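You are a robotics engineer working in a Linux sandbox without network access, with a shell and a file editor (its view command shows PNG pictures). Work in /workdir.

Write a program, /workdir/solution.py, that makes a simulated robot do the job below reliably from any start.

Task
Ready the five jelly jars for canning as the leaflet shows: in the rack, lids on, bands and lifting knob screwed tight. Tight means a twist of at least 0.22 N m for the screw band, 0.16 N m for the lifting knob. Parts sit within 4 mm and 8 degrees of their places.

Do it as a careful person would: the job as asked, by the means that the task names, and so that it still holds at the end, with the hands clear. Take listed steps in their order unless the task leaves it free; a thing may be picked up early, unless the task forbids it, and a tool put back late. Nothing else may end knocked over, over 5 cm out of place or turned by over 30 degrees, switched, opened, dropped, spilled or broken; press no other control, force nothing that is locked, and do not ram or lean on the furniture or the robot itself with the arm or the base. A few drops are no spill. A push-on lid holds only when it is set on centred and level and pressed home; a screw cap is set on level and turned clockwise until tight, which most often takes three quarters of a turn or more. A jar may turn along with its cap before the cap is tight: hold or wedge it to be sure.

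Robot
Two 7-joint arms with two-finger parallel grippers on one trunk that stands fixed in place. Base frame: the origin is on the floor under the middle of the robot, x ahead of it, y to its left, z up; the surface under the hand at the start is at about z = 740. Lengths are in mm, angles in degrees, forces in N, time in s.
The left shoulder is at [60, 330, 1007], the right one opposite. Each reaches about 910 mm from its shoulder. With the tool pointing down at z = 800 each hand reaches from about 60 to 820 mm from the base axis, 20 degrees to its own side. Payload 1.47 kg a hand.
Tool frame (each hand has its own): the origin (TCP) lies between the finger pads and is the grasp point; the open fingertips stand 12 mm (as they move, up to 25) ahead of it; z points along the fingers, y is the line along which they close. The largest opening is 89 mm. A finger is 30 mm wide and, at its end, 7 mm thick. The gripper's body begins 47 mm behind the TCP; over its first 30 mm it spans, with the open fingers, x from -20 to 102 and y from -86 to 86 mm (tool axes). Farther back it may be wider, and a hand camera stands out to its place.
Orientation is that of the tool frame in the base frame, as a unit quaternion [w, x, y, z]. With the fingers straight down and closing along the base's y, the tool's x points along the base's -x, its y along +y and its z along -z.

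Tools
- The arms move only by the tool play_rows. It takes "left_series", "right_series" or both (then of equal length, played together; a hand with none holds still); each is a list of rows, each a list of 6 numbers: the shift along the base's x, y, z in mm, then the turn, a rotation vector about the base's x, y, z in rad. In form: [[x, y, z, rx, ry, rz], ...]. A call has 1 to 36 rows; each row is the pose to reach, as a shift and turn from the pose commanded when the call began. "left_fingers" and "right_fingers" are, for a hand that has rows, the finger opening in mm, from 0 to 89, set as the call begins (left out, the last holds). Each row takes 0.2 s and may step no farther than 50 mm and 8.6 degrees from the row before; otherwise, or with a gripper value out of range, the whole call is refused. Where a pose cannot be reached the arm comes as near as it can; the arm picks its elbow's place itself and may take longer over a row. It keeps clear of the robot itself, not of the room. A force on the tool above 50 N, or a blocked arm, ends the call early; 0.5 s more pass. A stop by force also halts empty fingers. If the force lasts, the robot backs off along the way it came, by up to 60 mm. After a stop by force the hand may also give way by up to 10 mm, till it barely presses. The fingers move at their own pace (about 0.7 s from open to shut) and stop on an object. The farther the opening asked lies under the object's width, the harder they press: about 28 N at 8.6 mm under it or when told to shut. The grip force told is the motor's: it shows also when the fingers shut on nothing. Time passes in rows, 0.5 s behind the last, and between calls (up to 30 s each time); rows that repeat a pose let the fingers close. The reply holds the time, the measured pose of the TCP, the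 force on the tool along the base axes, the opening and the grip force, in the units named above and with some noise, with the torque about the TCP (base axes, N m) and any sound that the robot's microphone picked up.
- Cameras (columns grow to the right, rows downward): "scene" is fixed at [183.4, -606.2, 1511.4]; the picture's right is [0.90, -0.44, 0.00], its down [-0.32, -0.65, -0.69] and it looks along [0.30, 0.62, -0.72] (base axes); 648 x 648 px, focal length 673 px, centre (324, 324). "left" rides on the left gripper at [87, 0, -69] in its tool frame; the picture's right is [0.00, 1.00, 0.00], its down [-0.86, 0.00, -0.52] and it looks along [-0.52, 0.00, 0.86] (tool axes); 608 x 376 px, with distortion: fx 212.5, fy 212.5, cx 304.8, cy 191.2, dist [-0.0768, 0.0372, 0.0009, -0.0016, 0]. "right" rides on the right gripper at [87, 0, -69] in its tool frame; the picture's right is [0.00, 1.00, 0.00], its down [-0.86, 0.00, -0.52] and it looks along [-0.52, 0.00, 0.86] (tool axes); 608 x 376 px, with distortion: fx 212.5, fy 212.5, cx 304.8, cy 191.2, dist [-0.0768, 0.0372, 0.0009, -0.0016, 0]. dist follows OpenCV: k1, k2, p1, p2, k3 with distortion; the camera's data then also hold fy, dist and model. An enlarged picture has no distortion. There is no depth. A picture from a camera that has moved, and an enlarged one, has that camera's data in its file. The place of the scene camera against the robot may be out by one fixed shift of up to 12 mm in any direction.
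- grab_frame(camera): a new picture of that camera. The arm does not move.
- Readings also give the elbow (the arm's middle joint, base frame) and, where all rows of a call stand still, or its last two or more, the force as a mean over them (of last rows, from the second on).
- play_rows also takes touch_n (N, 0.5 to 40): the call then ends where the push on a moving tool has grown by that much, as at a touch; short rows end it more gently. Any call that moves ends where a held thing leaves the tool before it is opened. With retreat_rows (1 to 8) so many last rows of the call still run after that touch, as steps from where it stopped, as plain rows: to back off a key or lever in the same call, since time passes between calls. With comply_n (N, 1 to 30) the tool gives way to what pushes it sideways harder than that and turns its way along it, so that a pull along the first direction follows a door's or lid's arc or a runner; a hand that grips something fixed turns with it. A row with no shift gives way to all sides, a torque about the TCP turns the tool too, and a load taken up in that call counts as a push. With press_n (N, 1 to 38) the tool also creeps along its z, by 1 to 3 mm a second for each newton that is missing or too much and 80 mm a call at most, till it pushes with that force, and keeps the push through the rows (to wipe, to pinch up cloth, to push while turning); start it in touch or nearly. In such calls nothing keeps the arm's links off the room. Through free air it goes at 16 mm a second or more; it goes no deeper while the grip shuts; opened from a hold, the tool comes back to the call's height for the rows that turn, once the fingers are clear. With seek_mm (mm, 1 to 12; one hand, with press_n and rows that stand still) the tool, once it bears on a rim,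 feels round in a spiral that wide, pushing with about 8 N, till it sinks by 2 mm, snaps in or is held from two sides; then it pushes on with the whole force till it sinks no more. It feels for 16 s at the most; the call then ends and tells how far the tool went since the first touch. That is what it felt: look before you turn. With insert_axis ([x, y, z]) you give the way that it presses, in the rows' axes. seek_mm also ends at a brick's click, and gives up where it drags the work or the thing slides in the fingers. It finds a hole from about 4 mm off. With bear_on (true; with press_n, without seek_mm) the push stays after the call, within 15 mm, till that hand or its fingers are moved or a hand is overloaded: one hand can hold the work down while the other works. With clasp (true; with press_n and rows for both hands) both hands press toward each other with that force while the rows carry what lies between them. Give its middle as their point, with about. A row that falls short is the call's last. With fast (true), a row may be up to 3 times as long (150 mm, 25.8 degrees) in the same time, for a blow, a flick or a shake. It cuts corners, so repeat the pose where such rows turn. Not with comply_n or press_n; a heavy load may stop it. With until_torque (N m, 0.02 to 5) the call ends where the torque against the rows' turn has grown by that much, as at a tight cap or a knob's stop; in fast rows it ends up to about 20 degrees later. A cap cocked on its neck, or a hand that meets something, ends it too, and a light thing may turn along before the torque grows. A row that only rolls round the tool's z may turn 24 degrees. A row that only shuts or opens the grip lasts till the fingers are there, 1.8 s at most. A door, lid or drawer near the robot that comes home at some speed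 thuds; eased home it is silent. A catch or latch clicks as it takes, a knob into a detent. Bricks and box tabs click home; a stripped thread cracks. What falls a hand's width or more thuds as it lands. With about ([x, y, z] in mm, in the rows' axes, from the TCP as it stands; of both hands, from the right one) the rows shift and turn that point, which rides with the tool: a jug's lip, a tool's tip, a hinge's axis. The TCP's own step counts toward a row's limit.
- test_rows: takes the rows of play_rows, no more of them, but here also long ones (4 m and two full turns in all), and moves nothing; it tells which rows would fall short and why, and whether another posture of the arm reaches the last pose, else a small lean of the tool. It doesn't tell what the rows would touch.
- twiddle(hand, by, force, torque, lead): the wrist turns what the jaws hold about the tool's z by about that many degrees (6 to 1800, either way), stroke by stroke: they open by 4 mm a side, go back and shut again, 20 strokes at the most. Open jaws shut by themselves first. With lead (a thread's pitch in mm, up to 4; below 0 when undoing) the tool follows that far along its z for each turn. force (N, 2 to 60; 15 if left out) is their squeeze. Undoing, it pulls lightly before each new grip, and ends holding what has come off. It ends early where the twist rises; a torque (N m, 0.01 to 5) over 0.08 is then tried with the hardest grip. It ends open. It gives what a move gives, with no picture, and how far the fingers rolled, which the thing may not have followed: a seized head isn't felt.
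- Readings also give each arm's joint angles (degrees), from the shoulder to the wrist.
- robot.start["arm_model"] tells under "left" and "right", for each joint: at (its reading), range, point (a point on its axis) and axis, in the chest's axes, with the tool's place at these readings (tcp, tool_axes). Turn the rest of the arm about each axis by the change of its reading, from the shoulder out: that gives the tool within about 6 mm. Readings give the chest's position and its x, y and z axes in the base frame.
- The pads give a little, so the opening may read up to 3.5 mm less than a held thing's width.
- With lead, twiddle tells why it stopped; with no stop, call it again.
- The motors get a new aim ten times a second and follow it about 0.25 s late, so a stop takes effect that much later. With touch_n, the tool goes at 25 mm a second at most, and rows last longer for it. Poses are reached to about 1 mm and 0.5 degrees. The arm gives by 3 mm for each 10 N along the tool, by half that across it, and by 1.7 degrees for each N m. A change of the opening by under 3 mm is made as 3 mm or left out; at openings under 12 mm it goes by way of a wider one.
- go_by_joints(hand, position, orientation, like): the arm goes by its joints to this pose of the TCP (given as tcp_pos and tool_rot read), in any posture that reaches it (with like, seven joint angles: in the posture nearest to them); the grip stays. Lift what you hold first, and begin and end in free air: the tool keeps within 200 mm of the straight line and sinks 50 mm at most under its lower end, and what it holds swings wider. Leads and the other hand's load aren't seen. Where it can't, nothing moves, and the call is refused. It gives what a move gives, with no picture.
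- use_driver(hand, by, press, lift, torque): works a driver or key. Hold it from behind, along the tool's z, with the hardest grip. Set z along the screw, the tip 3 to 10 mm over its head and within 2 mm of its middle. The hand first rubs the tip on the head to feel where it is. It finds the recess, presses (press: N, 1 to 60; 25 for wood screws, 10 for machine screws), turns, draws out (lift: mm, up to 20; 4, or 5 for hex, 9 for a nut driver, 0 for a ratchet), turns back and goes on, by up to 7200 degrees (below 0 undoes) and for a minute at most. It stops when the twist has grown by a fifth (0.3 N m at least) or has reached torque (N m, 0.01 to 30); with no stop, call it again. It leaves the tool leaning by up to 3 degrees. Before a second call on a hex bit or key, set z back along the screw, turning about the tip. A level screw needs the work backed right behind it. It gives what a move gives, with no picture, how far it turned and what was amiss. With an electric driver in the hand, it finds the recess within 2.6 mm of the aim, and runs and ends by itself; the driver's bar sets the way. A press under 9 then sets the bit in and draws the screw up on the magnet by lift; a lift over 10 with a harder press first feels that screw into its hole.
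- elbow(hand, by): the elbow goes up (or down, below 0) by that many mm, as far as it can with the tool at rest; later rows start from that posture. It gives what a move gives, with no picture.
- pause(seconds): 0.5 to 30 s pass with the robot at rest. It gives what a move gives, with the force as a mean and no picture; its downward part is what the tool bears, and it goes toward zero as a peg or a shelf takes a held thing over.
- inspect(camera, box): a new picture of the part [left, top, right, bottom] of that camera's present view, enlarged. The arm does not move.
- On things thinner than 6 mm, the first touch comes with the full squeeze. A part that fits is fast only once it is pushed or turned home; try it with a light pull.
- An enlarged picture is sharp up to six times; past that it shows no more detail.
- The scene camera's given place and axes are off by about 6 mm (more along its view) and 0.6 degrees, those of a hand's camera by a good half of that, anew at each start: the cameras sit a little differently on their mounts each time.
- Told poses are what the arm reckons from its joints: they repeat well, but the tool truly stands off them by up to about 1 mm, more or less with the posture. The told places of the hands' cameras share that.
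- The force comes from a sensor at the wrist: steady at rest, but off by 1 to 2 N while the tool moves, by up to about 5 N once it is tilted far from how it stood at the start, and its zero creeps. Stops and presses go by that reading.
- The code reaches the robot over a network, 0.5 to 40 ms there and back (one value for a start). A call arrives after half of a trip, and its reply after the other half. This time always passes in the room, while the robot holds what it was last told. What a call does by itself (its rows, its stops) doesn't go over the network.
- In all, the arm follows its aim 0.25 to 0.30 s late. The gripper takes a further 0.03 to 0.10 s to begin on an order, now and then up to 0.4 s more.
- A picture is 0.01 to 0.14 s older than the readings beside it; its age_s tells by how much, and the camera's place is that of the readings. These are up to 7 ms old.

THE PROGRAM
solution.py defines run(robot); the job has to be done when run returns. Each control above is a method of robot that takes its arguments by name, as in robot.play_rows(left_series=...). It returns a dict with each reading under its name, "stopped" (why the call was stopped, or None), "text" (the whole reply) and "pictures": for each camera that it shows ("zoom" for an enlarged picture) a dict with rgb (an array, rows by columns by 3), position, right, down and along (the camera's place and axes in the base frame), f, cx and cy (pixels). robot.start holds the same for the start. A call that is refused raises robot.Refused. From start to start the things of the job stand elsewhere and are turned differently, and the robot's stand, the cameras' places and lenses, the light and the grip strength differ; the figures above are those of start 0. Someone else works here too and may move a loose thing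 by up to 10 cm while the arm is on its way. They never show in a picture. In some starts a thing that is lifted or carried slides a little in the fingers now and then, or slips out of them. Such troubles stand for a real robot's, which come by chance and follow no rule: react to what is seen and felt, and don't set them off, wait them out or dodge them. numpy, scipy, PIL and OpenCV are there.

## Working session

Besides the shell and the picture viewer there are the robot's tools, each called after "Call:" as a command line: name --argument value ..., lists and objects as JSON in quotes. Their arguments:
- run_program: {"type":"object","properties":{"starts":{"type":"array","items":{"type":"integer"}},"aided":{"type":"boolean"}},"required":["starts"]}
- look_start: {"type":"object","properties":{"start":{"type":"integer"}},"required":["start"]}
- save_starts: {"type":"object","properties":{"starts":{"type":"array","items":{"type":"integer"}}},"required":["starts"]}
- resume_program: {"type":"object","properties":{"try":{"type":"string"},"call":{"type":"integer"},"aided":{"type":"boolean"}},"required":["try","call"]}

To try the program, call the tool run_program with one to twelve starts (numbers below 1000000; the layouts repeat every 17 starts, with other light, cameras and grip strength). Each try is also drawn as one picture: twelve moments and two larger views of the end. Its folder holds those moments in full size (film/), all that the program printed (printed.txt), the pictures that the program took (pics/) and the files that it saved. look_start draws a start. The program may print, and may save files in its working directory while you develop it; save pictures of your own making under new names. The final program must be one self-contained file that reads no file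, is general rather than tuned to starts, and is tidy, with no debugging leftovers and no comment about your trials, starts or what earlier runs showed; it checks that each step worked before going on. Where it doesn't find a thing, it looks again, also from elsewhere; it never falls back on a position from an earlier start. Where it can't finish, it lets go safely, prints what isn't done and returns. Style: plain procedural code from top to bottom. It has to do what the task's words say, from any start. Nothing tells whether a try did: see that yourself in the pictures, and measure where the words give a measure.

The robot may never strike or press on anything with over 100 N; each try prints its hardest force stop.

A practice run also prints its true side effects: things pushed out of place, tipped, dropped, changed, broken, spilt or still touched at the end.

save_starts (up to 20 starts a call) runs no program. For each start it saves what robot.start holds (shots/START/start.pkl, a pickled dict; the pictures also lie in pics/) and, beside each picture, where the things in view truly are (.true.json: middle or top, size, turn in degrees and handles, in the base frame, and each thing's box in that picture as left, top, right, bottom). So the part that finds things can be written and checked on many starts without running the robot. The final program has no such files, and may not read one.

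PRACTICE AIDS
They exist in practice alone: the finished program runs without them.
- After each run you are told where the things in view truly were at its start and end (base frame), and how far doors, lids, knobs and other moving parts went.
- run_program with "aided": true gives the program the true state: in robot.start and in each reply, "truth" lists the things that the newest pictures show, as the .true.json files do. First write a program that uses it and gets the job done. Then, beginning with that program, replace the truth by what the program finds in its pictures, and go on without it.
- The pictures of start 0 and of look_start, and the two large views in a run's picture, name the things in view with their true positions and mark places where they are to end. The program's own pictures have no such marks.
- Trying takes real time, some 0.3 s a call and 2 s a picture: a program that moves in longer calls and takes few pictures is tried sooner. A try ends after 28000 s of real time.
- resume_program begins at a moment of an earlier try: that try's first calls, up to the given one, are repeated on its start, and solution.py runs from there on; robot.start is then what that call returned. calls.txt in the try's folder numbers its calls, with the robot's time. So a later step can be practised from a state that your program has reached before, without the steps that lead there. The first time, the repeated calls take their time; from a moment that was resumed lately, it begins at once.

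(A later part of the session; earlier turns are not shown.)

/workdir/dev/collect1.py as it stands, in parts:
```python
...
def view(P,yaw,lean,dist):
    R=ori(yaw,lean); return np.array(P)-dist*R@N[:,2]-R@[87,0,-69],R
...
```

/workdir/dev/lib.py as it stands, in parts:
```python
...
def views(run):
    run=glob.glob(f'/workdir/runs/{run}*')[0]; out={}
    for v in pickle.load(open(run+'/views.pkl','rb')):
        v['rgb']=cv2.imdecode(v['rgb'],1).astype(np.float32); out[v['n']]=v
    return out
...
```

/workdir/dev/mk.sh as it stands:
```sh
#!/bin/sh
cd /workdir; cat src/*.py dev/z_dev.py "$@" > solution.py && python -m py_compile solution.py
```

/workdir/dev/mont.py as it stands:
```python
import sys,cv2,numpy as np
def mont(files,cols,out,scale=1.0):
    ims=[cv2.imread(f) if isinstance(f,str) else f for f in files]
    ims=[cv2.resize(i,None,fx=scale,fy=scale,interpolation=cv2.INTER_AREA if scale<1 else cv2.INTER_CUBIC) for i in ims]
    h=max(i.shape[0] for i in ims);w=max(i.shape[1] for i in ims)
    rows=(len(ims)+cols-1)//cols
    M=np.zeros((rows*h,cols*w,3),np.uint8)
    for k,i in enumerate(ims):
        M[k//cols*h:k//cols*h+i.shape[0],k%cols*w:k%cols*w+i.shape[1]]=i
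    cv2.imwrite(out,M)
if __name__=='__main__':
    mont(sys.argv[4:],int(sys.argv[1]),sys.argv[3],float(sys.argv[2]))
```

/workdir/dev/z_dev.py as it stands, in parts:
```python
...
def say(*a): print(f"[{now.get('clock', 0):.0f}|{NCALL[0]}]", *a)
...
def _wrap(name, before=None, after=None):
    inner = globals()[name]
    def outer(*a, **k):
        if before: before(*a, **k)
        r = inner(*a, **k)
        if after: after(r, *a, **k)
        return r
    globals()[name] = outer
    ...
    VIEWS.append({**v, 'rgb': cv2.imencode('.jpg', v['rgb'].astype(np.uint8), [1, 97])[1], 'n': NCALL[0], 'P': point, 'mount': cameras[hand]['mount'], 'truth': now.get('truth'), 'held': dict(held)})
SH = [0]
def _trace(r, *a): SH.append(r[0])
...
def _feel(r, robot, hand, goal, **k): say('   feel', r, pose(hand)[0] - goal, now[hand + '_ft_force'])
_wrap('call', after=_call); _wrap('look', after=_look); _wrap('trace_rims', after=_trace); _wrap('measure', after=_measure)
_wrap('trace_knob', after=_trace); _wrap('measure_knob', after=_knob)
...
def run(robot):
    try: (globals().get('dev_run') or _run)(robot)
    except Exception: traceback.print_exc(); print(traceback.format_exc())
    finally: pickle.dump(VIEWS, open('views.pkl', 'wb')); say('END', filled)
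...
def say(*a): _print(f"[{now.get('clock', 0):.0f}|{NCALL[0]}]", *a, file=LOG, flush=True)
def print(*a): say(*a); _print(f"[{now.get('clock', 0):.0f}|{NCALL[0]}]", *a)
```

Call:
run_program --starts '[7,8,6,13,1,25]' --aided true

```text
start 7: the program ran to its end; ended at 236 s after 162 calls; force stops 0; side effects: none; picture: runs/028_start7/film.png
truly, at the start (base frame, mm): canner rack middle [696.0, 47.0, 799.0], turned -93.0 degrees; plum jelly jar middle [701.0, 406.0, 783.0], turned -95.0 degrees; flat jar lid middle [704.0, -145.0, 763.0], turned -92.0 degrees; plum jelly jar middle [693.0, 318.0, 783.0], turned -95.0 degrees; flat jar lid middle [701.0, -233.0, 763.0], turned -92.0 degrees; plum jelly jar middle [678.0, 244.0, 783.0], turned 162.0 degrees; flat jar lid middle [698.0, -321.0, 763.0], turned -92.0 degrees; plum jelly jar middle [778.0, 260.0, 783.0], turned 160.0 degrees; flat jar lid middle [792.0, -148.0, 763.0], turned -92.0 degrees; plum jelly jar middle [534.0, 130.0, 776.0], turned -168.0 degrees; flat jar lid middle [789.0, -236.0, 763.0], turned -92.0 degrees; screw band middle [628.0, -120.0, 755.0], turned 25.0 degrees; screw band middle [613.0, -231.0, 755.0], turned 88.0 degrees; screw band middle [578.0, -329.0, 755.0], turned -156.0 degrees; screw band middle [801.0, 442.0, 754.0], turned -33.0 degrees; screw band middle [616.0, 337.0, 755.0], turned 17.0 degrees
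truly, at the end (base frame, mm): canner rack middle [696.0, 47.0, 799.0], turned -93.0 degrees; plum jelly jar middle [635.0, 7.0, 782.0], turned -101.0 degrees; flat jar lid middle [723.0, 115.0, 818.0], turned -72.0 degrees; plum jelly jar middle [723.0, 115.0, 782.0], turned -127.0 degrees; flat jar lid middle [701.0, -233.0, 763.0], turned -92.0 degrees; plum jelly jar middle [639.0, 93.0, 782.0], turned 103.0 degrees; flat jar lid middle [698.0, -321.0, 763.0], turned -92.0 degrees; plum jelly jar middle [769.0, 44.0, 782.0], turned 174.0 degrees; flat jar lid middle [792.0, -148.0, 763.0], turned -92.0 degrees; plum jelly jar middle [716.0, -23.0, 782.0], turned -172.0 degrees; flat jar lid middle [789.0, -236.0, 763.0], turned -92.0 degrees; screw band middle [628.0, -120.0, 755.0], turned 25.0 degrees; screw band middle [613.0, -231.0, 755.0], turned 88.0 degrees; screw band middle [578.0, -329.0, 755.0], turned -156.0 degrees; screw band middle [801.0, 442.0, 754.0], turned -33.0 degrees; screw band middle [616.0, 337.0, 755.0], turned 17.0 degrees
Traceback (most recent call last):
  File "solution.py", line 1489, in run
    try: (globals().get('dev_run') or _run)(robot)
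         ~~~~~~~~~~~~~~~~~~~~~~~~~~~~~~~~~~^^^^^^^
  File "solution.py", line 1409, in run
    next_step(robot)
    ~~~~~~~~~^^^^^^^
  File "solution.py", line 1431, in outer
    r = inner(*a, **k)
  File "solution.py", line 1389, in next_step
    bring_one(robot, LAYERS[min(filled)])
    ~~~~~~~~~^^^^^^^^^^^^^^^^^^^^^^^^^^^^
  File "solution.py", line 1107, in bring_one
    put(robot, hand, cup, lean)
    ~~~^^^^^^^^^^^^^^^^^^^^^^^^
  File "solution.py", line 1431, in outer
    r = inner(*a, **k)
  File "solution.py", line 1068, in put
    return check_cup(robot, hand, cup, filled[cup], place, rotation)
  File "solution.py", line 1044, in check_cup
    found = measure(kind, view, place, 5)
  File "solution.py", line 1432, in outer
    if after: after(r, *a, **k)
              ~~~~~^^^^^^^^^^^^
  File "solution.py", line 1448, in _measure
    s = f"   {kind} {view['hand'][0]} {'free' if axes else 'level'} q{max(SH):.2f} "; SH.clear()
                                                                      ~~~^^^^
ValueError: max() iterable argument is empty
[236|162] Traceback (most recent call last):
  File "solution.py", line 1489, in run
    try: (globals().get('dev_run') or _run)(robot)
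         ~~~~~~~~~~~~~~~~~~~~~~~~~~~~~~~~~~^^^^^^^
  File "solution.py", line 1409, in run
    next_step(robot)
    ~~~~~~~~~^^^^^^^
  File "solution.py", line 1431, in outer
    r = inner(*a, **k)
  File "solution.py", line 1389, in next_step
    bring_one(robot, LAYERS[min(filled)])
    ~~~~~~~~~^^^^^^^^^^^^^^^^^^^^^^^^^^^^
  File "solution.py", line 1107, in bring_one
    put(robot, hand, cup, lean)
    ~~~^^^^^^^^^^^^^^^^^^^^^^^^
  File "solution.py", line 1431, in outer
    r = inner(*a, **k)
  File "solution.py", line 1068, in put
    return check_cup(robot, hand, cup, filled[cup], place, rotation)
  File "solution.py", line 1044, in check_cup
    found = measure(kind, view, place, 5)
  File "solution.py", line 1432, in outer
    if after: after(r, *a, **k)
              ~~~~~^^^^^^^^^^^^
  File "solution.py", line 1448, in _measure
    s = f"   {kind} {view['hand'][0]} {'free' if axes else 'level'} q{max(SH):.2f} "; SH.clear()
                                                                      ~~~^^^^
ValueError: max() iterable argument is empty

start 8: the program ran to its end; ended at 231 s after 162 calls; force stops 0; side effects: none; picture: runs/028_start8/film.png
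truly, at the start (base frame, mm): canner rack middle [660.0, 40.0, 799.0], turned -90.0 degrees; plum jelly jar middle [630.0, 398.0, 783.0], turned -90.0 degrees; flat jar lid middle [641.0, -172.0, 763.0], turned -90.0 degrees; plum jelly jar middle [630.0, 310.0, 783.0], turned -90.0 degrees; flat jar lid middle [642.0, -260.0, 763.0], turned -90.0 degrees; plum jelly jar middle [770.0, 353.0, 781.0], turned 125.0 degrees; flat jar lid middle [642.0, -348.0, 763.0], turned -90.0 degrees; plum jelly jar middle [652.0, 521.0, 776.0], turned -26.0 degrees; flat jar lid middle [729.0, -172.0, 763.0], turned -90.0 degrees; plum jelly jar middle [674.0, 210.0, 783.0], turned -34.0 degrees; flat jar lid middle [730.0, -260.0, 763.0], turned -90.0 degrees; screw band middle [553.0, -173.0, 755.0], turned 90.0 degrees; screw band middle [534.0, -258.0, 755.0], turned 8.0 degrees; screw band middle [496.0, -63.0, 748.0], turned 10.0 degrees; screw band middle [499.0, 130.0, 748.0], turned -165.0 degrees; screw band middle [491.0, 224.0, 753.0], turned 125.0 degrees
truly, at the end (base frame, mm): canner rack middle [660.0, 40.0, 799.0], turned -90.0 degrees; plum jelly jar middle [602.0, 83.0, 782.0], turned -151.0 degrees; flat jar lid middle [602.0, -1.0, 818.0], turned -58.0 degrees; plum jelly jar middle [602.0, -2.0, 782.0], turned -119.0 degrees; flat jar lid middle [642.0, -260.0, 763.0], turned -90.0 degrees; plum jelly jar middle [734.0, 41.0, 782.0], turned 85.0 degrees; flat jar lid middle [642.0, -348.0, 763.0], turned -90.0 degrees; plum jelly jar middle [683.0, 110.0, 782.0], turned -33.0 degrees; flat jar lid middle [729.0, -172.0, 763.0], turned -90.0 degrees; plum jelly jar middle [684.0, -28.0, 782.0], turned -53.0 degrees; flat jar lid middle [730.0,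 -260.0, 763.0], turned -90.0 degrees; screw band middle [553.0, -173.0, 755.0], turned 90.0 degrees; screw band middle [534.0, -258.0, 755.0], turned 8.0 degrees; screw band middle [496.0, -63.0, 748.0], turned 10.0 degrees; screw band middle [499.0, 130.0, 748.0], turned -165.0 degrees; screw band middle [491.0, 224.0, 753.0], turned 125.0 degrees
Traceback (most recent call last):
  File "solution.py", line 1489, in run
    try: (globals().get('dev_run') or _run)(robot)
         ~~~~~~~~~~~~~~~~~~~~~~~~~~~~~~~~~~^^^^^^^
  File "solution.py", line 1409, in run
    next_step(robot)
    ~~~~~~~~~^^^^^^^
  File "solution.py", line 1431, in outer
    r = inner(*a, **k)
  File "solution.py", line 1389, in next_step
    bring_one(robot, LAYERS[min(filled)])
    ~~~~~~~~~^^^^^^^^^^^^^^^^^^^^^^^^^^^^
  File "solution.py", line 1107, in bring_one
    put(robot, hand, cup, lean)
    ~~~^^^^^^^^^^^^^^^^^^^^^^^^
  File "solution.py", line 1431, in outer
    r = inner(*a, **k)
  File "solution.py", line 1068, in put
    return check_cup(robot, hand, cup, filled[cup], place, rotation)
  File "solution.py", line 1044, in check_cup
    found = measure(kind, view, place, 5)
  File "solution.py", line 1432, in outer
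    if after: after(r, *a, **k)
              ~~~~~^^^^^^^^^^^^
  File "solution.py", line 1448, in _measure
    s = f"   {kind} {view['hand'][0]} {'free' if axes else 'level'} q{max(SH):.2f} "; SH.clear()
                                                                      ~~~^^^^
ValueError: max() iterable argument is empty
[231|162] Traceback (most recent call last):
  File "solution.py", line 1489, in run
    try: (globals().get('dev_run') or _run)(robot)
         ~~~~~~~~~~~~~~~~~~~~~~~~~~~~~~~~~~^^^^^^^
  File "solution.py", line 1409, in run
    next_step(robot)
    ~~~~~~~~~^^^^^^^
  File "solution.py", line 1431, in outer
    r = inner(*a, **k)
  File "solution.py", line 1389, in next_step
    bring_one(robot, LAYERS[min(filled)])
    ~~~~~~~~~^^^^^^^^^^^^^^^^^^^^^^^^^^^^
  File "solution.py", line 1107, in bring_one
    put(robot, hand, cup, lean)
    ~~~^^^^^^^^^^^^^^^^^^^^^^^^
  File "solution.py", line 1431, in outer
    r = inner(*a, **k)
  File "solution.py", line 1068, in put
    return check_cup(robot, hand, cup, filled[cup], place, rotation)
  File "solution.py", line 1044, in check_cup
    found = measure(kind, view, place, 5)
  File "solution.py", line 1432, in outer
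    if after: after(r, *a, **k)
              ~~~~~^^^^^^^^^^^^
  File "solution.py", line 1448, in _measure
    s = f"   {kind} {view['hand'][0]} {'free' if axes else 'level'} q{max(SH):.2f} "; SH.clear()
                                                                      ~~~^^^^
ValueError: max() iterable argument is empty

start 6: the program ran to its end; ended at 227 s after 161 calls; force stops 0; side effects: none; picture: runs/028_start6/film.png
truly, at the start (base frame, mm): canner rack middle [710.0, 148.0, 799.0], turned -92.0 degrees; plum jelly jar middle [680.0, 498.0, 783.0], turned -90.0 degrees; flat jar lid middle [655.0, -25.0, 763.0], turned -88.0 degrees; plum jelly jar middle [680.0, 410.0, 783.0], turned -90.0 degrees; flat jar lid middle [658.0, -112.0, 763.0], turned -88.0 degrees; plum jelly jar middle [590.0, 383.0, 783.0], turned -180.0 degrees; flat jar lid middle [662.0, -200.0, 763.0], turned -88.0 degrees; plum jelly jar middle [683.0, 631.0, 776.0], turned -95.0 degrees; flat jar lid middle [742.0, -21.0, 763.0], turned -88.0 degrees; plum jelly jar middle [697.0, 314.0, 783.0], turned 120.0 degrees; flat jar lid middle [746.0, -109.0, 763.0], turned -88.0 degrees; screw band middle [616.0, -321.0, 748.0], turned 72.0 degrees; screw band middle [529.0, 104.0, 748.0], turned 159.0 degrees; screw band middle [576.0, -32.0, 755.0], turned 22.0 degrees; screw band middle [585.0, 478.0, 755.0], turned -34.0 degrees; screw band middle [539.0, 296.0, 752.0], turned 6.0 degrees
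truly, at the end (base frame, mm): canner rack middle [710.0, 148.0, 799.0], turned -92.0 degrees; plum jelly jar middle [730.0, 78.0, 782.0], turned -171.0 degrees; flat jar lid middle [737.0, 216.0, 818.0], turned -95.0 degrees; plum jelly jar middle [650.0, 108.0, 782.0], turned -58.0 degrees; flat jar lid middle [658.0, -112.0, 763.0], turned -88.0 degrees; plum jelly jar middle [783.0, 145.0, 782.0], turned 159.0 degrees; flat jar lid middle [662.0, -200.0, 763.0], turned -88.0 degrees; plum jelly jar middle [736.0, 217.0, 782.0], turned -160.0 degrees; flat jar lid middle [742.0, -21.0, 763.0], turned -88.0 degrees; plum jelly jar middle [654.0, 194.0, 782.0], turned 109.0 degrees; flat jar lid middle [746.0, -109.0, 763.0], turned -88.0 degrees; screw band middle [616.0, -321.0, 748.0], turned 72.0 degrees; screw band middle [529.0, 104.0, 748.0], turned 159.0 degrees; screw band middle [576.0, -32.0, 755.0], turned 22.0 degrees; screw band middle [585.0, 478.0, 755.0], turned -34.0 degrees; screw band middle [539.0, 296.0, 752.0], turned 6.0 degrees
Traceback (most recent call last):
  File "solution.py", line 1489, in run
    try: (globals().get('dev_run') or _run)(robot)
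         ~~~~~~~~~~~~~~~~~~~~~~~~~~~~~~~~~~^^^^^^^
  File "solution.py", line 1409, in run
    next_step(robot)
    ~~~~~~~~~^^^^^^^
  File "solution.py", line 1431, in outer
    r = inner(*a, **k)
  File "solution.py", line 1389, in next_step
    bring_one(robot, LAYERS[min(filled)])
    ~~~~~~~~~^^^^^^^^^^^^^^^^^^^^^^^^^^^^
  File "solution.py", line 1107, in bring_one
    put(robot, hand, cup, lean)
    ~~~^^^^^^^^^^^^^^^^^^^^^^^^
  File "solution.py", line 1431, in outer
    r = inner(*a, **k)
  File "solution.py", line 1068, in put
    return check_cup(robot, hand, cup, filled[cup], place, rotation)
  File "solution.py", line 1044, in check_cup
    found = measure(kind, view, place, 5)
  File "solution.py", line 1432, in outer
    if after: after(r, *a, **k)
              ~~~~~^^^^^^^^^^^^
  File "solution.py", line 1448, in _measure
    s = f"   {kind} {view['hand'][0]} {'free' if axes else 'level'} q{max(SH):.2f} "; SH.clear()
                                                                      ~~~^^^^
ValueError: max() iterable argument is empty
[227|161] Traceback (most recent call last):
  File "solution.py", line 1489, in run
    try: (globals().get('dev_run') or _run)(robot)
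         ~~~~~~~~~~~~~~~~~~~~~~~~~~~~~~~~~~^^^^^^^
  File "solution.py", line 1409, in run
    next_step(robot)
    ~~~~~~~~~^^^^^^^
  File "solution.py", line 1431, in outer
    r = inner(*a, **k)
  File "solution.py", line 1389, in next_step
    bring_one(robot, LAYERS[min(filled)])
    ~~~~~~~~~^^^^^^^^^^^^^^^^^^^^^^^^^^^^
  File "solution.py", line 1107, in bring_one
    put(robot, hand, cup, lean)
    ~~~^^^^^^^^^^^^^^^^^^^^^^^^
  File "solution.py", line 1431, in outer
    r = inner(*a, **k)
  File "solution.py", line 1068, in put
    return check_cup(robot, hand, cup, filled[cup], place, rotation)
  File "solution.py", line 1044, in check_cup
    found = measure(kind, view, place, 5)
  File "solution.py", line 1432, in outer
    if after: after(r, *a, **k)
              ~~~~~^^^^^^^^^^^^
  File "solution.py", line 1448, in _measure
    s = f"   {kind} {view['hand'][0]} {'free' if axes else 'level'} q{max(SH):.2f} "; SH.clear()
                                                                      ~~~^^^^
ValueError: max() iterable argument is empty

start 13: the program ran to its end; ended at 237 s after 164 calls; force stops 0; side effects: none; picture: runs/028_start13/film.png
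truly, at the start (base frame, mm): canner rack middle [575.0, -58.0, 799.0], turned -94.0 degrees; plum jelly jar middle [556.0, 301.0, 783.0], turned -95.0 degrees; flat jar lid middle [530.0, -242.0, 763.0], turned -90.0 degrees; plum jelly jar middle [548.0, 213.0, 783.0], turned -95.0 degrees; flat jar lid middle [530.0, -330.0, 763.0], turned -90.0 degrees; plum jelly jar middle [397.0, 199.0, 780.0], turned -1.0 degrees; flat jar lid middle [530.0, -418.0, 763.0], turned -90.0 degrees; plum jelly jar middle [405.0, -112.0, 776.0], turned -68.0 degrees; flat jar lid middle [618.0, -242.0, 763.0], turned -90.0 degrees; plum jelly jar middle [636.0, 180.0, 783.0], turned -55.0 degrees; flat jar lid middle [618.0, -330.0, 763.0], turned -90.0 degrees; screw band middle [444.0, -278.0, 755.0], turned 32.0 degrees; screw band middle [532.0, -540.0, 748.0], turned 75.0 degrees; screw band middle [642.0, -433.0, 755.0], turned -143.0 degrees; screw band middle [639.0, 294.0, 755.0], turned -11.0 degrees; screw band middle [461.0, 328.0, 755.0], turned 42.0 degrees
truly, at the end (base frame, mm): canner rack middle [575.0, -58.0, 799.0], turned -94.0 degrees; plum jelly jar middle [602.0, 11.0, 782.0], turned -137.0 degrees; flat jar lid middle [530.0, -242.0, 763.0], turned -90.0 degrees; plum jelly jar middle [513.0, -96.0, 782.0], turned -21.0 degrees; flat jar lid middle [593.0, -128.0, 818.0], turned -99.0 degrees; plum jelly jar middle [593.0, -128.0, 782.0], turned -9.0 degrees; flat jar lid middle [530.0, -418.0, 763.0], turned -90.0 degrees; plum jelly jar middle [648.0, -62.0, 782.0], turned -76.0 degrees; flat jar lid middle [618.0, -242.0, 763.0], turned -90.0 degrees; plum jelly jar middle [519.0, -10.0, 782.0], turned -77.0 degrees; flat jar lid middle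 [618.0, -330.0, 763.0], turned -90.0 degrees; screw band middle [444.0, -278.0, 755.0], turned 32.0 degrees; screw band middle [532.0, -540.0, 748.0], turned 75.0 degrees; screw band middle [642.0, -433.0, 755.0], turned -143.0 degrees; screw band middle [639.0, 294.0, 755.0], turned -11.0 degrees; screw band middle [461.0, 328.0, 755.0], turned 42.0 degrees
Traceback (most recent call last):
  File "solution.py", line 1489, in run
    try: (globals().get('dev_run') or _run)(robot)
         ~~~~~~~~~~~~~~~~~~~~~~~~~~~~~~~~~~^^^^^^^
  File "solution.py", line 1409, in run
    next_step(robot)
    ~~~~~~~~~^^^^^^^
  File "solution.py", line 1431, in outer
    r = inner(*a, **k)
  File "solution.py", line 1389, in next_step
    bring_one(robot, LAYERS[min(filled)])
    ~~~~~~~~~^^^^^^^^^^^^^^^^^^^^^^^^^^^^
  File "solution.py", line 1107, in bring_one
    put(robot, hand, cup, lean)
    ~~~^^^^^^^^^^^^^^^^^^^^^^^^
  File "solution.py", line 1431, in outer
    r = inner(*a, **k)
  File "solution.py", line 1068, in put
    return check_cup(robot, hand, cup, filled[cup], place, rotation)
  File "solution.py", line 1044, in check_cup
    found = measure(kind, view, place, 5)
  File "solution.py", line 1432, in outer
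    if after: after(r, *a, **k)
              ~~~~~^^^^^^^^^^^^
  File "solution.py", line 1448, in _measure
    s = f"   {kind} {view['hand'][0]} {'free' if axes else 'level'} q{max(SH):.2f} "; SH.clear()
                                                                      ~~~^^^^
ValueError: max() iterable argument is empty
[237|164] Traceback (most recent call last):
  File "solution.py", line 1489, in run
    try: (globals().get('dev_run') or _run)(robot)
         ~~~~~~~~~~~~~~~~~~~~~~~~~~~~~~~~~~^^^^^^^
  File "solution.py", line 1409, in run
    next_step(robot)
    ~~~~~~~~~^^^^^^^
  File "solution.py", line 1431, in outer
    r = inner(*a, **k)
  File "solution.py", line 1389, in next_step
    bring_one(robot, LAYERS[min(filled)])
    ~~~~~~~~~^^^^^^^^^^^^^^^^^^^^^^^^^^^^
  File "solution.py", line 1107, in bring_one
    put(robot, hand, cup, lean)
    ~~~^^^^^^^^^^^^^^^^^^^^^^^^
  File "solution.py", line 1431, in outer
    r = inner(*a, **k)
  File "solution.py", line 1068, in put
    return check_cup(robot, hand, cup, filled[cup], place, rotation)
  File "solution.py", line 1044, in check_cup
    found = measure(kind, view, place, 5)
  File "solution.py", line 1432, in outer
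    if after: after(r, *a, **k)
              ~~~~~^^^^^^^^^^^^
  File "solution.py", line 1448, in _measure
    s = f"   {kind} {view['hand'][0]} {'free' if axes else 'level'} q{max(SH):.2f} "; SH.clear()
                                                                      ~~~^^^^
ValueError: max() iterable argument is empty

start 1: the program ran to its end; ended at 259 s after 184 calls; force stops 0; side effects: jelly jar4 broken; picture: runs/028_start1/film.png
truly, at the start (base frame, mm): canner rack middle [697.0, 36.0, 799.0], turned -89.0 degrees; plum jelly jar middle [680.0, 398.0, 783.0], turned -90.0 degrees; flat jar lid middle [695.0, -129.0, 763.0], turned -90.0 degrees; plum jelly jar middle [680.0, 310.0, 783.0], turned -90.0 degrees; flat jar lid middle [696.0, -217.0, 763.0], turned -90.0 degrees; plum jelly jar middle [744.0, 207.0, 783.0], turned 92.0 degrees; flat jar lid middle [696.0, -305.0, 763.0], turned -90.0 degrees; plum jelly jar middle [858.0, 196.0, 776.0], turned 23.0 degrees; flat jar lid middle [783.0, -129.0, 763.0], turned -90.0 degrees; plum jelly jar middle [537.0, 391.0, 780.0], turned -127.0 degrees; flat jar lid middle [784.0, -217.0, 763.0], turned -90.0 degrees; screw band middle [606.0, -155.0, 755.0], turned -89.0 degrees; screw band middle [549.0, -237.0, 752.0], turned -154.0 degrees; screw band middle [592.0, -401.0, 748.0], turned 10.0 degrees; screw band middle [661.0, 523.0, 748.0], turned -32.0 degrees; screw band middle [528.0, 204.0, 752.0], turned 163.0 degrees
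truly, at the end (base frame, mm): canner rack middle [697.0, 36.0, 800.0], turned -89.0 degrees; plum jelly jar middle [680.0, 398.0, 783.0], turned -90.0 degrees; flat jar lid middle [695.0, -129.0, 763.0], turned -90.0 degrees; plum jelly jar middle [638.0, 78.0, 782.0], turned -81.0 degrees; flat jar lid middle [696.0, -217.0, 763.0], turned -90.0 degrees; plum jelly jar middle [744.0, 207.0, 783.0], turned 92.0 degrees; flat jar lid middle [696.0, -305.0, 763.0], turned -90.0 degrees; plum jelly jar middle [858.0, 196.0, 776.0], turned 23.0 degrees; flat jar lid middle [783.0, -129.0, 763.0], turned -90.0 degrees; plum jelly jar middle [-12047.0, 19079.0, -59993.0], turned -14.0 degrees; flat jar lid middle [784.0, -217.0, 763.0], turned -90.0 degrees; screw band middle [606.0, -155.0, 755.0], turned -89.0 degrees; screw band middle [549.0, -237.0, 752.0], turned -154.0 degrees; screw band middle [592.0, -401.0, 748.0], turned 10.0 degrees; screw band middle [661.0, 523.0, 748.0], turned -32.0 degrees; screw band middle [528.0, 204.0, 752.0], turned 163.0 degrees
[105|73] Mishap: the left hand was stopped on its way.
[151|107] Mishap: the fingers missed the jar.
[206|147] Mishap: the fingers missed the jar.
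[253|181] Mishap: the fingers missed the jar.
[259|184] Not done: 4 jars to put in place, 5 lids to put in place, 5 bands to put in place, 5 bands to tighten, 1 knob to screw tight.

start 25: the program ran to its end; ended at 240 s after 165 calls; force stops 0; side effects: none; picture: runs/028_start25/film.png
truly, at the start (base frame, mm): canner rack middle [660.0, 40.0, 799.0], turned -90.0 degrees; plum jelly jar middle [630.0, 398.0, 783.0], turned -90.0 degrees; flat jar lid middle [641.0, -172.0, 763.0], turned -90.0 degrees; plum jelly jar middle [630.0, 310.0, 783.0], turned -90.0 degrees; flat jar lid middle [642.0, -260.0, 763.0], turned -90.0 degrees; plum jelly jar middle [770.0, 353.0, 781.0], turned 125.0 degrees; flat jar lid middle [642.0, -348.0, 763.0], turned -90.0 degrees; plum jelly jar middle [652.0, 521.0, 776.0], turned -26.0 degrees; flat jar lid middle [729.0, -172.0, 763.0], turned -90.0 degrees; plum jelly jar middle [674.0, 210.0, 783.0], turned -34.0 degrees; flat jar lid middle [730.0, -260.0, 763.0], turned -90.0 degrees; screw band middle [553.0, -173.0, 755.0], turned 90.0 degrees; screw band middle [534.0, -258.0, 755.0], turned 8.0 degrees; screw band middle [496.0, -63.0, 748.0], turned 10.0 degrees; screw band middle [499.0, 130.0, 748.0], turned -165.0 degrees; screw band middle [491.0, 224.0, 753.0], turned 125.0 degrees
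truly, at the end (base frame, mm): canner rack middle [660.0, 40.0, 799.0], turned -90.0 degrees; plum jelly jar middle [602.0, 83.0, 782.0], turned -151.0 degrees; flat jar lid middle [683.0, 110.0, 818.0], turned -54.0 degrees; plum jelly jar middle [683.0, -30.0, 782.0], turned -118.0 degrees; flat jar lid middle [642.0, -260.0, 763.0], turned -90.0 degrees; plum jelly jar middle [733.0, 40.0, 782.0], turned 86.0 degrees; flat jar lid middle [642.0, -348.0, 763.0], turned -90.0 degrees; plum jelly jar middle [683.0, 110.0, 782.0], turned -34.0 degrees; flat jar lid middle [729.0, -172.0, 763.0], turned -90.0 degrees; plum jelly jar middle [602.0, -2.0, 782.0], turned -115.0 degrees; flat jar lid middle [730.0, -260.0, 763.0], turned -90.0 degrees; screw band middle [553.0, -173.0, 755.0], turned 90.0 degrees; screw band middle [534.0, -258.0, 755.0], turned 8.0 degrees; screw band middle [496.0, -63.0, 748.0], turned 10.0 degrees; screw band middle [499.0, 130.0, 748.0], turned -165.0 degrees; screw band middle [491.0, 224.0, 753.0], turned 125.0 degrees
Traceback (most recent call last):
  File "solution.py", line 1489, in run
    try: (globals().get('dev_run') or _run)(robot)
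         ~~~~~~~~~~~~~~~~~~~~~~~~~~~~~~~~~~^^^^^^^
  File "solution.py", line 1409, in run
    next_step(robot)
    ~~~~~~~~~^^^^^^^
  File "solution.py", line 1431, in outer
    r = inner(*a, **k)
  File "solution.py", line 1389, in next_step
    bring_one(robot, LAYERS[min(filled)])
    ~~~~~~~~~^^^^^^^^^^^^^^^^^^^^^^^^^^^^
  File "solution.py", line 1107, in bring_one
    put(robot, hand, cup, lean)
    ~~~^^^^^^^^^^^^^^^^^^^^^^^^
  File "solution.py", line 1431, in outer
    r = inner(*a, **k)
  File "solution.py", line 1068, in put
    return check_cup(robot, hand, cup, filled[cup], place, rotation)
  File "solution.py", line 1044, in check_cup
    found = measure(kind, view, place, 5)
  File "solution.py", line 1432, in outer
    if after: after(r, *a, **k)
              ~~~~~^^^^^^^^^^^^
  File "solution.py", line 1448, in _measure
    s = f"   {kind} {view['hand'][0]} {'free' if axes else 'level'} q{max(SH):.2f} "; SH.clear()
                                                                      ~~~^^^^
ValueError: max() iterable argument is empty
[240|165] Traceback (most recent call last):
  File "solution.py", line 1489, in run
    try: (globals().get('dev_run') or _run)(robot)
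         ~~~~~~~~~~~~~~~~~~~~~~~~~~~~~~~~~~^^^^^^^
  File "solution.py", line 1409, in run
    next_step(robot)
    ~~~~~~~~~^^^^^^^
  File "solution.py", line 1431, in outer
    r = inner(*a, **k)
  File "solution.py", line 1389, in next_step
    bring_one(robot, LAYERS[min(filled)])
    ~~~~~~~~~^^^^^^^^^^^^^^^^^^^^^^^^^^^^
  File "solution.py", line 1107, in bring_one
    put(robot, hand, cup, lean)
    ~~~^^^^^^^^^^^^^^^^^^^^^^^^
  File "solution.py", line 1431, in outer
    r = inner(*a, **k)
  File "solution.py", line 1068, in put
    return check_cup(robot, hand, cup, filled[cup], place, rotation)
  File "solution.py", line 1044, in check_cup
    found = measure(kind, view, place, 5)
  File "solution.py", line 1432, in outer
    if after: after(r, *a, **k)
              ~~~~~^^^^^^^^^^^^
  File "solution.py", line 1448, in _measure
    s = f"   {kind} {view['hand'][0]} {'free' if axes else 'level'} q{max(SH):.2f} "; SH.clear()
                                                                      ~~~^^^^
ValueError: max() iterable argument is empty
```

```bash
cd /workdir; python - <<'E'
def sub(f,a,b):
    s=open(f).read(); assert a in s,(f,a); open(f,'w').write(s.replace(a,b))
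f='dev/z_dev.py'
sub(f,'''    s = f"   {kind} {view['hand'][0]} {'free' if axes else 'level'} q{max(SH):.2f} "; SH.clear()''','''    DEPTH[0] -= 1; q = max(SH[-5:]); del SH[-5:]
    if DEPTH[0] and r is None: return
    s = f"   {kind} {view['hand'][0]} {'free' if axes else 'level'} q{q:.2f} "''')
sub(f,"SH = [0]","SH = [0]; DEPTH = [0]")
sub(f,"_wrap('measure', after=_measure)","_wrap('measure', before=lambda *a: DEPTH.__setitem__(0, DEPTH[0] + 1), after=_measure)")
sub(f,"q = max(SH[-5:]); del SH[-5:]","n = SN.pop(); q = max(SH[-n:]); del SH[-n:]")
sub(f,"DEPTH = [0]\n","DEPTH = [0]; SN = []\n_wrap('search_rims', after=lambda r, *a: SN.append(len(r)))\n")
sub(f,"except Exception: traceback.print_exc(); print(traceback.format_exc())","except Exception: say(traceback.format_exc()); print(traceback.format_exc()[-300:])")
E
sed -n '14,50p' runs/028_start1/log.txt | cut -c1-200; sed -n '56,74p' runs/028_start1/calls.txt | tr '\n' ';'; cd dev; python - <<'E'
from lib import *
V=views('028_start1'); print(list(V)[18:40])
E
```

```text
[55|43] stock jar [[682, 310], [532, 392], [856, 196], [746, 208], [680, 400]]
[55|43] stock lid [[696, -218], [696, -306], [784, -218], [696, -130], [784, -130]]
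[55|43] stock band [[660, 522], [548, -236], [592, -400], [606, -154], [528, 204]]
[55|43] stock knob [[750, 388]]
[55|43] == state scene
[67|47]    jar l free q0.84 [680.1 310.1 819.8] d[-1.9  0.1  0.8] tilt 0.2 err [0.  0.2 0.8] t0
[67|47] == state 00
[67|47] pick jar left 0
[70|49]    jar l free q0.86 [680.  309.9 819.9] d[-0.1 -0.2  0.1] tilt 0.1 err [ 0.1 -0.1  0.9] t0
[74|51]    feel False [ 0.3 -0.   0.1] [0.1, 0.3, 0.2]
[77|53]    gap 54.1 27.6 [ -3  37   6  87  -3  55 -28]
[77|53] put 2
[80|55]    rack l 71 [697.1  36.  746.    1.1] (array([0.1, 0. ]), -89.0)
[81|57]    jar l free q0.93 [637.9  78.  850.9] d[-0.3  0.  -6.5] tilt 0.2 err [-0.2  0.1  0.9] t0
[81|57]    held moved [-0.3  0.1  6.5] 0.1
[87|60]    feel True [0.9 0.2 4.9] [-0.1, 0.2, -1.5]
[91|64]    jar l level q0.91 [637.9  78.  818. ] d[0.6 0.2 0. ] tilt 0.0 err [-0.1  0.   0. ] t0
[95|66]    jar l free q0.91 [529.3 391.2 816.3] d[-2.7 -0.8 -2.7] tilt 12.4 err [0.1 0.2 1.1] t12
[95|66] pick jar left 0
[98|68]    jar l free q0.89 [529.3 391.1 816.4] d[ 0.  -0.1  0. ] tilt 12.4 err [0.1 0.1 1.2] t12
[101|70]    feel False [0.4 0.3 0.5] [0.0, 0.9, 0.1]
[104|72]    gap 54.7 27.5 [ -3   7  -4 137   5  22  -4]
[104|72] put 3
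[105|73]   !! stopped in row 6 (left hand): the held thing left the tool; the commanded pose is now the measured one heard: thud | stopped in row 6 (left hand): the held thing left the tool; the comma
[105|73] Mishap: the left hand was stopped on its way.
[105|73]    NOT holding jar 39.7 0.0
[107|74]   !! None heard: crash
[113|78]    rack l 72 [697.3  35.9 746.    1.1] (array([ 0.3, -0.1]), -89.0)
[114|80]    jar l level q0.28 NOT FOUND near [770.3  37.3 818. ]
[114|80]    jar l free q0.62 [781.2  33.1 822.2] d[10.8 -4.2  4.2] tilt 6.9 err [146.4 -47.7   4.4] t0
[117|82]    jar l level q0.29 NOT FOUND near [770.3  37.3 818. ]
[119|84]    jar l level q0.19 NOT FOUND near [718.6 105.8 818. ]
[119|84]    jar l free q0.67 [733.8 100.6 826. ] d[15.2 -5.2  8. ] tilt 11.3 err [101.6  18.4   8.7] t0
[122|86]    jar l level q0.22 NOT FOUND near [718.6 105.8 818. ]
[124|88]    jar l level q0.84 [638.1  78.  818. ] d[0.6 0.3 0. ] tilt 0.0 err [0.1 0.  0. ] t0
[126|90]    jar l level q0.22 NOT FOUND near [639.1  -8.1 818. ]
[126|90]    jar l free q0.67 [653.  -16.7 824.4] d[13.9 -8.6  6.4] tilt 6.0 err [ 17.5 -97.6   6.6] t0
56 81.2 s play_rows;57 81.2 s inspect;58 82.7 s play_rows;59 83.7 s play_rows;60 87.1 s play_rows;61 88.2 s play_rows;62 89.6 s play_rows;63 91.3 s play_rows;64 91.3 s inspect;65 94.8 s play_rows;66 94.8 s inspect;67 97.6 s play_rows;68 97.6 s inspect;69 98.6 s play_rows;70 101.4 s play_rows;71 102.5 s play_rows;72 103.9 s play_rows;73 105.4 s play_rows;74 106.8 s play_rows;[37, 39, 41, 43, 47, 49, 55, 57, 64, 66, 68, 78, 80, 82, 84, 86, 88, 90, 92, 94, 96, 98]
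```

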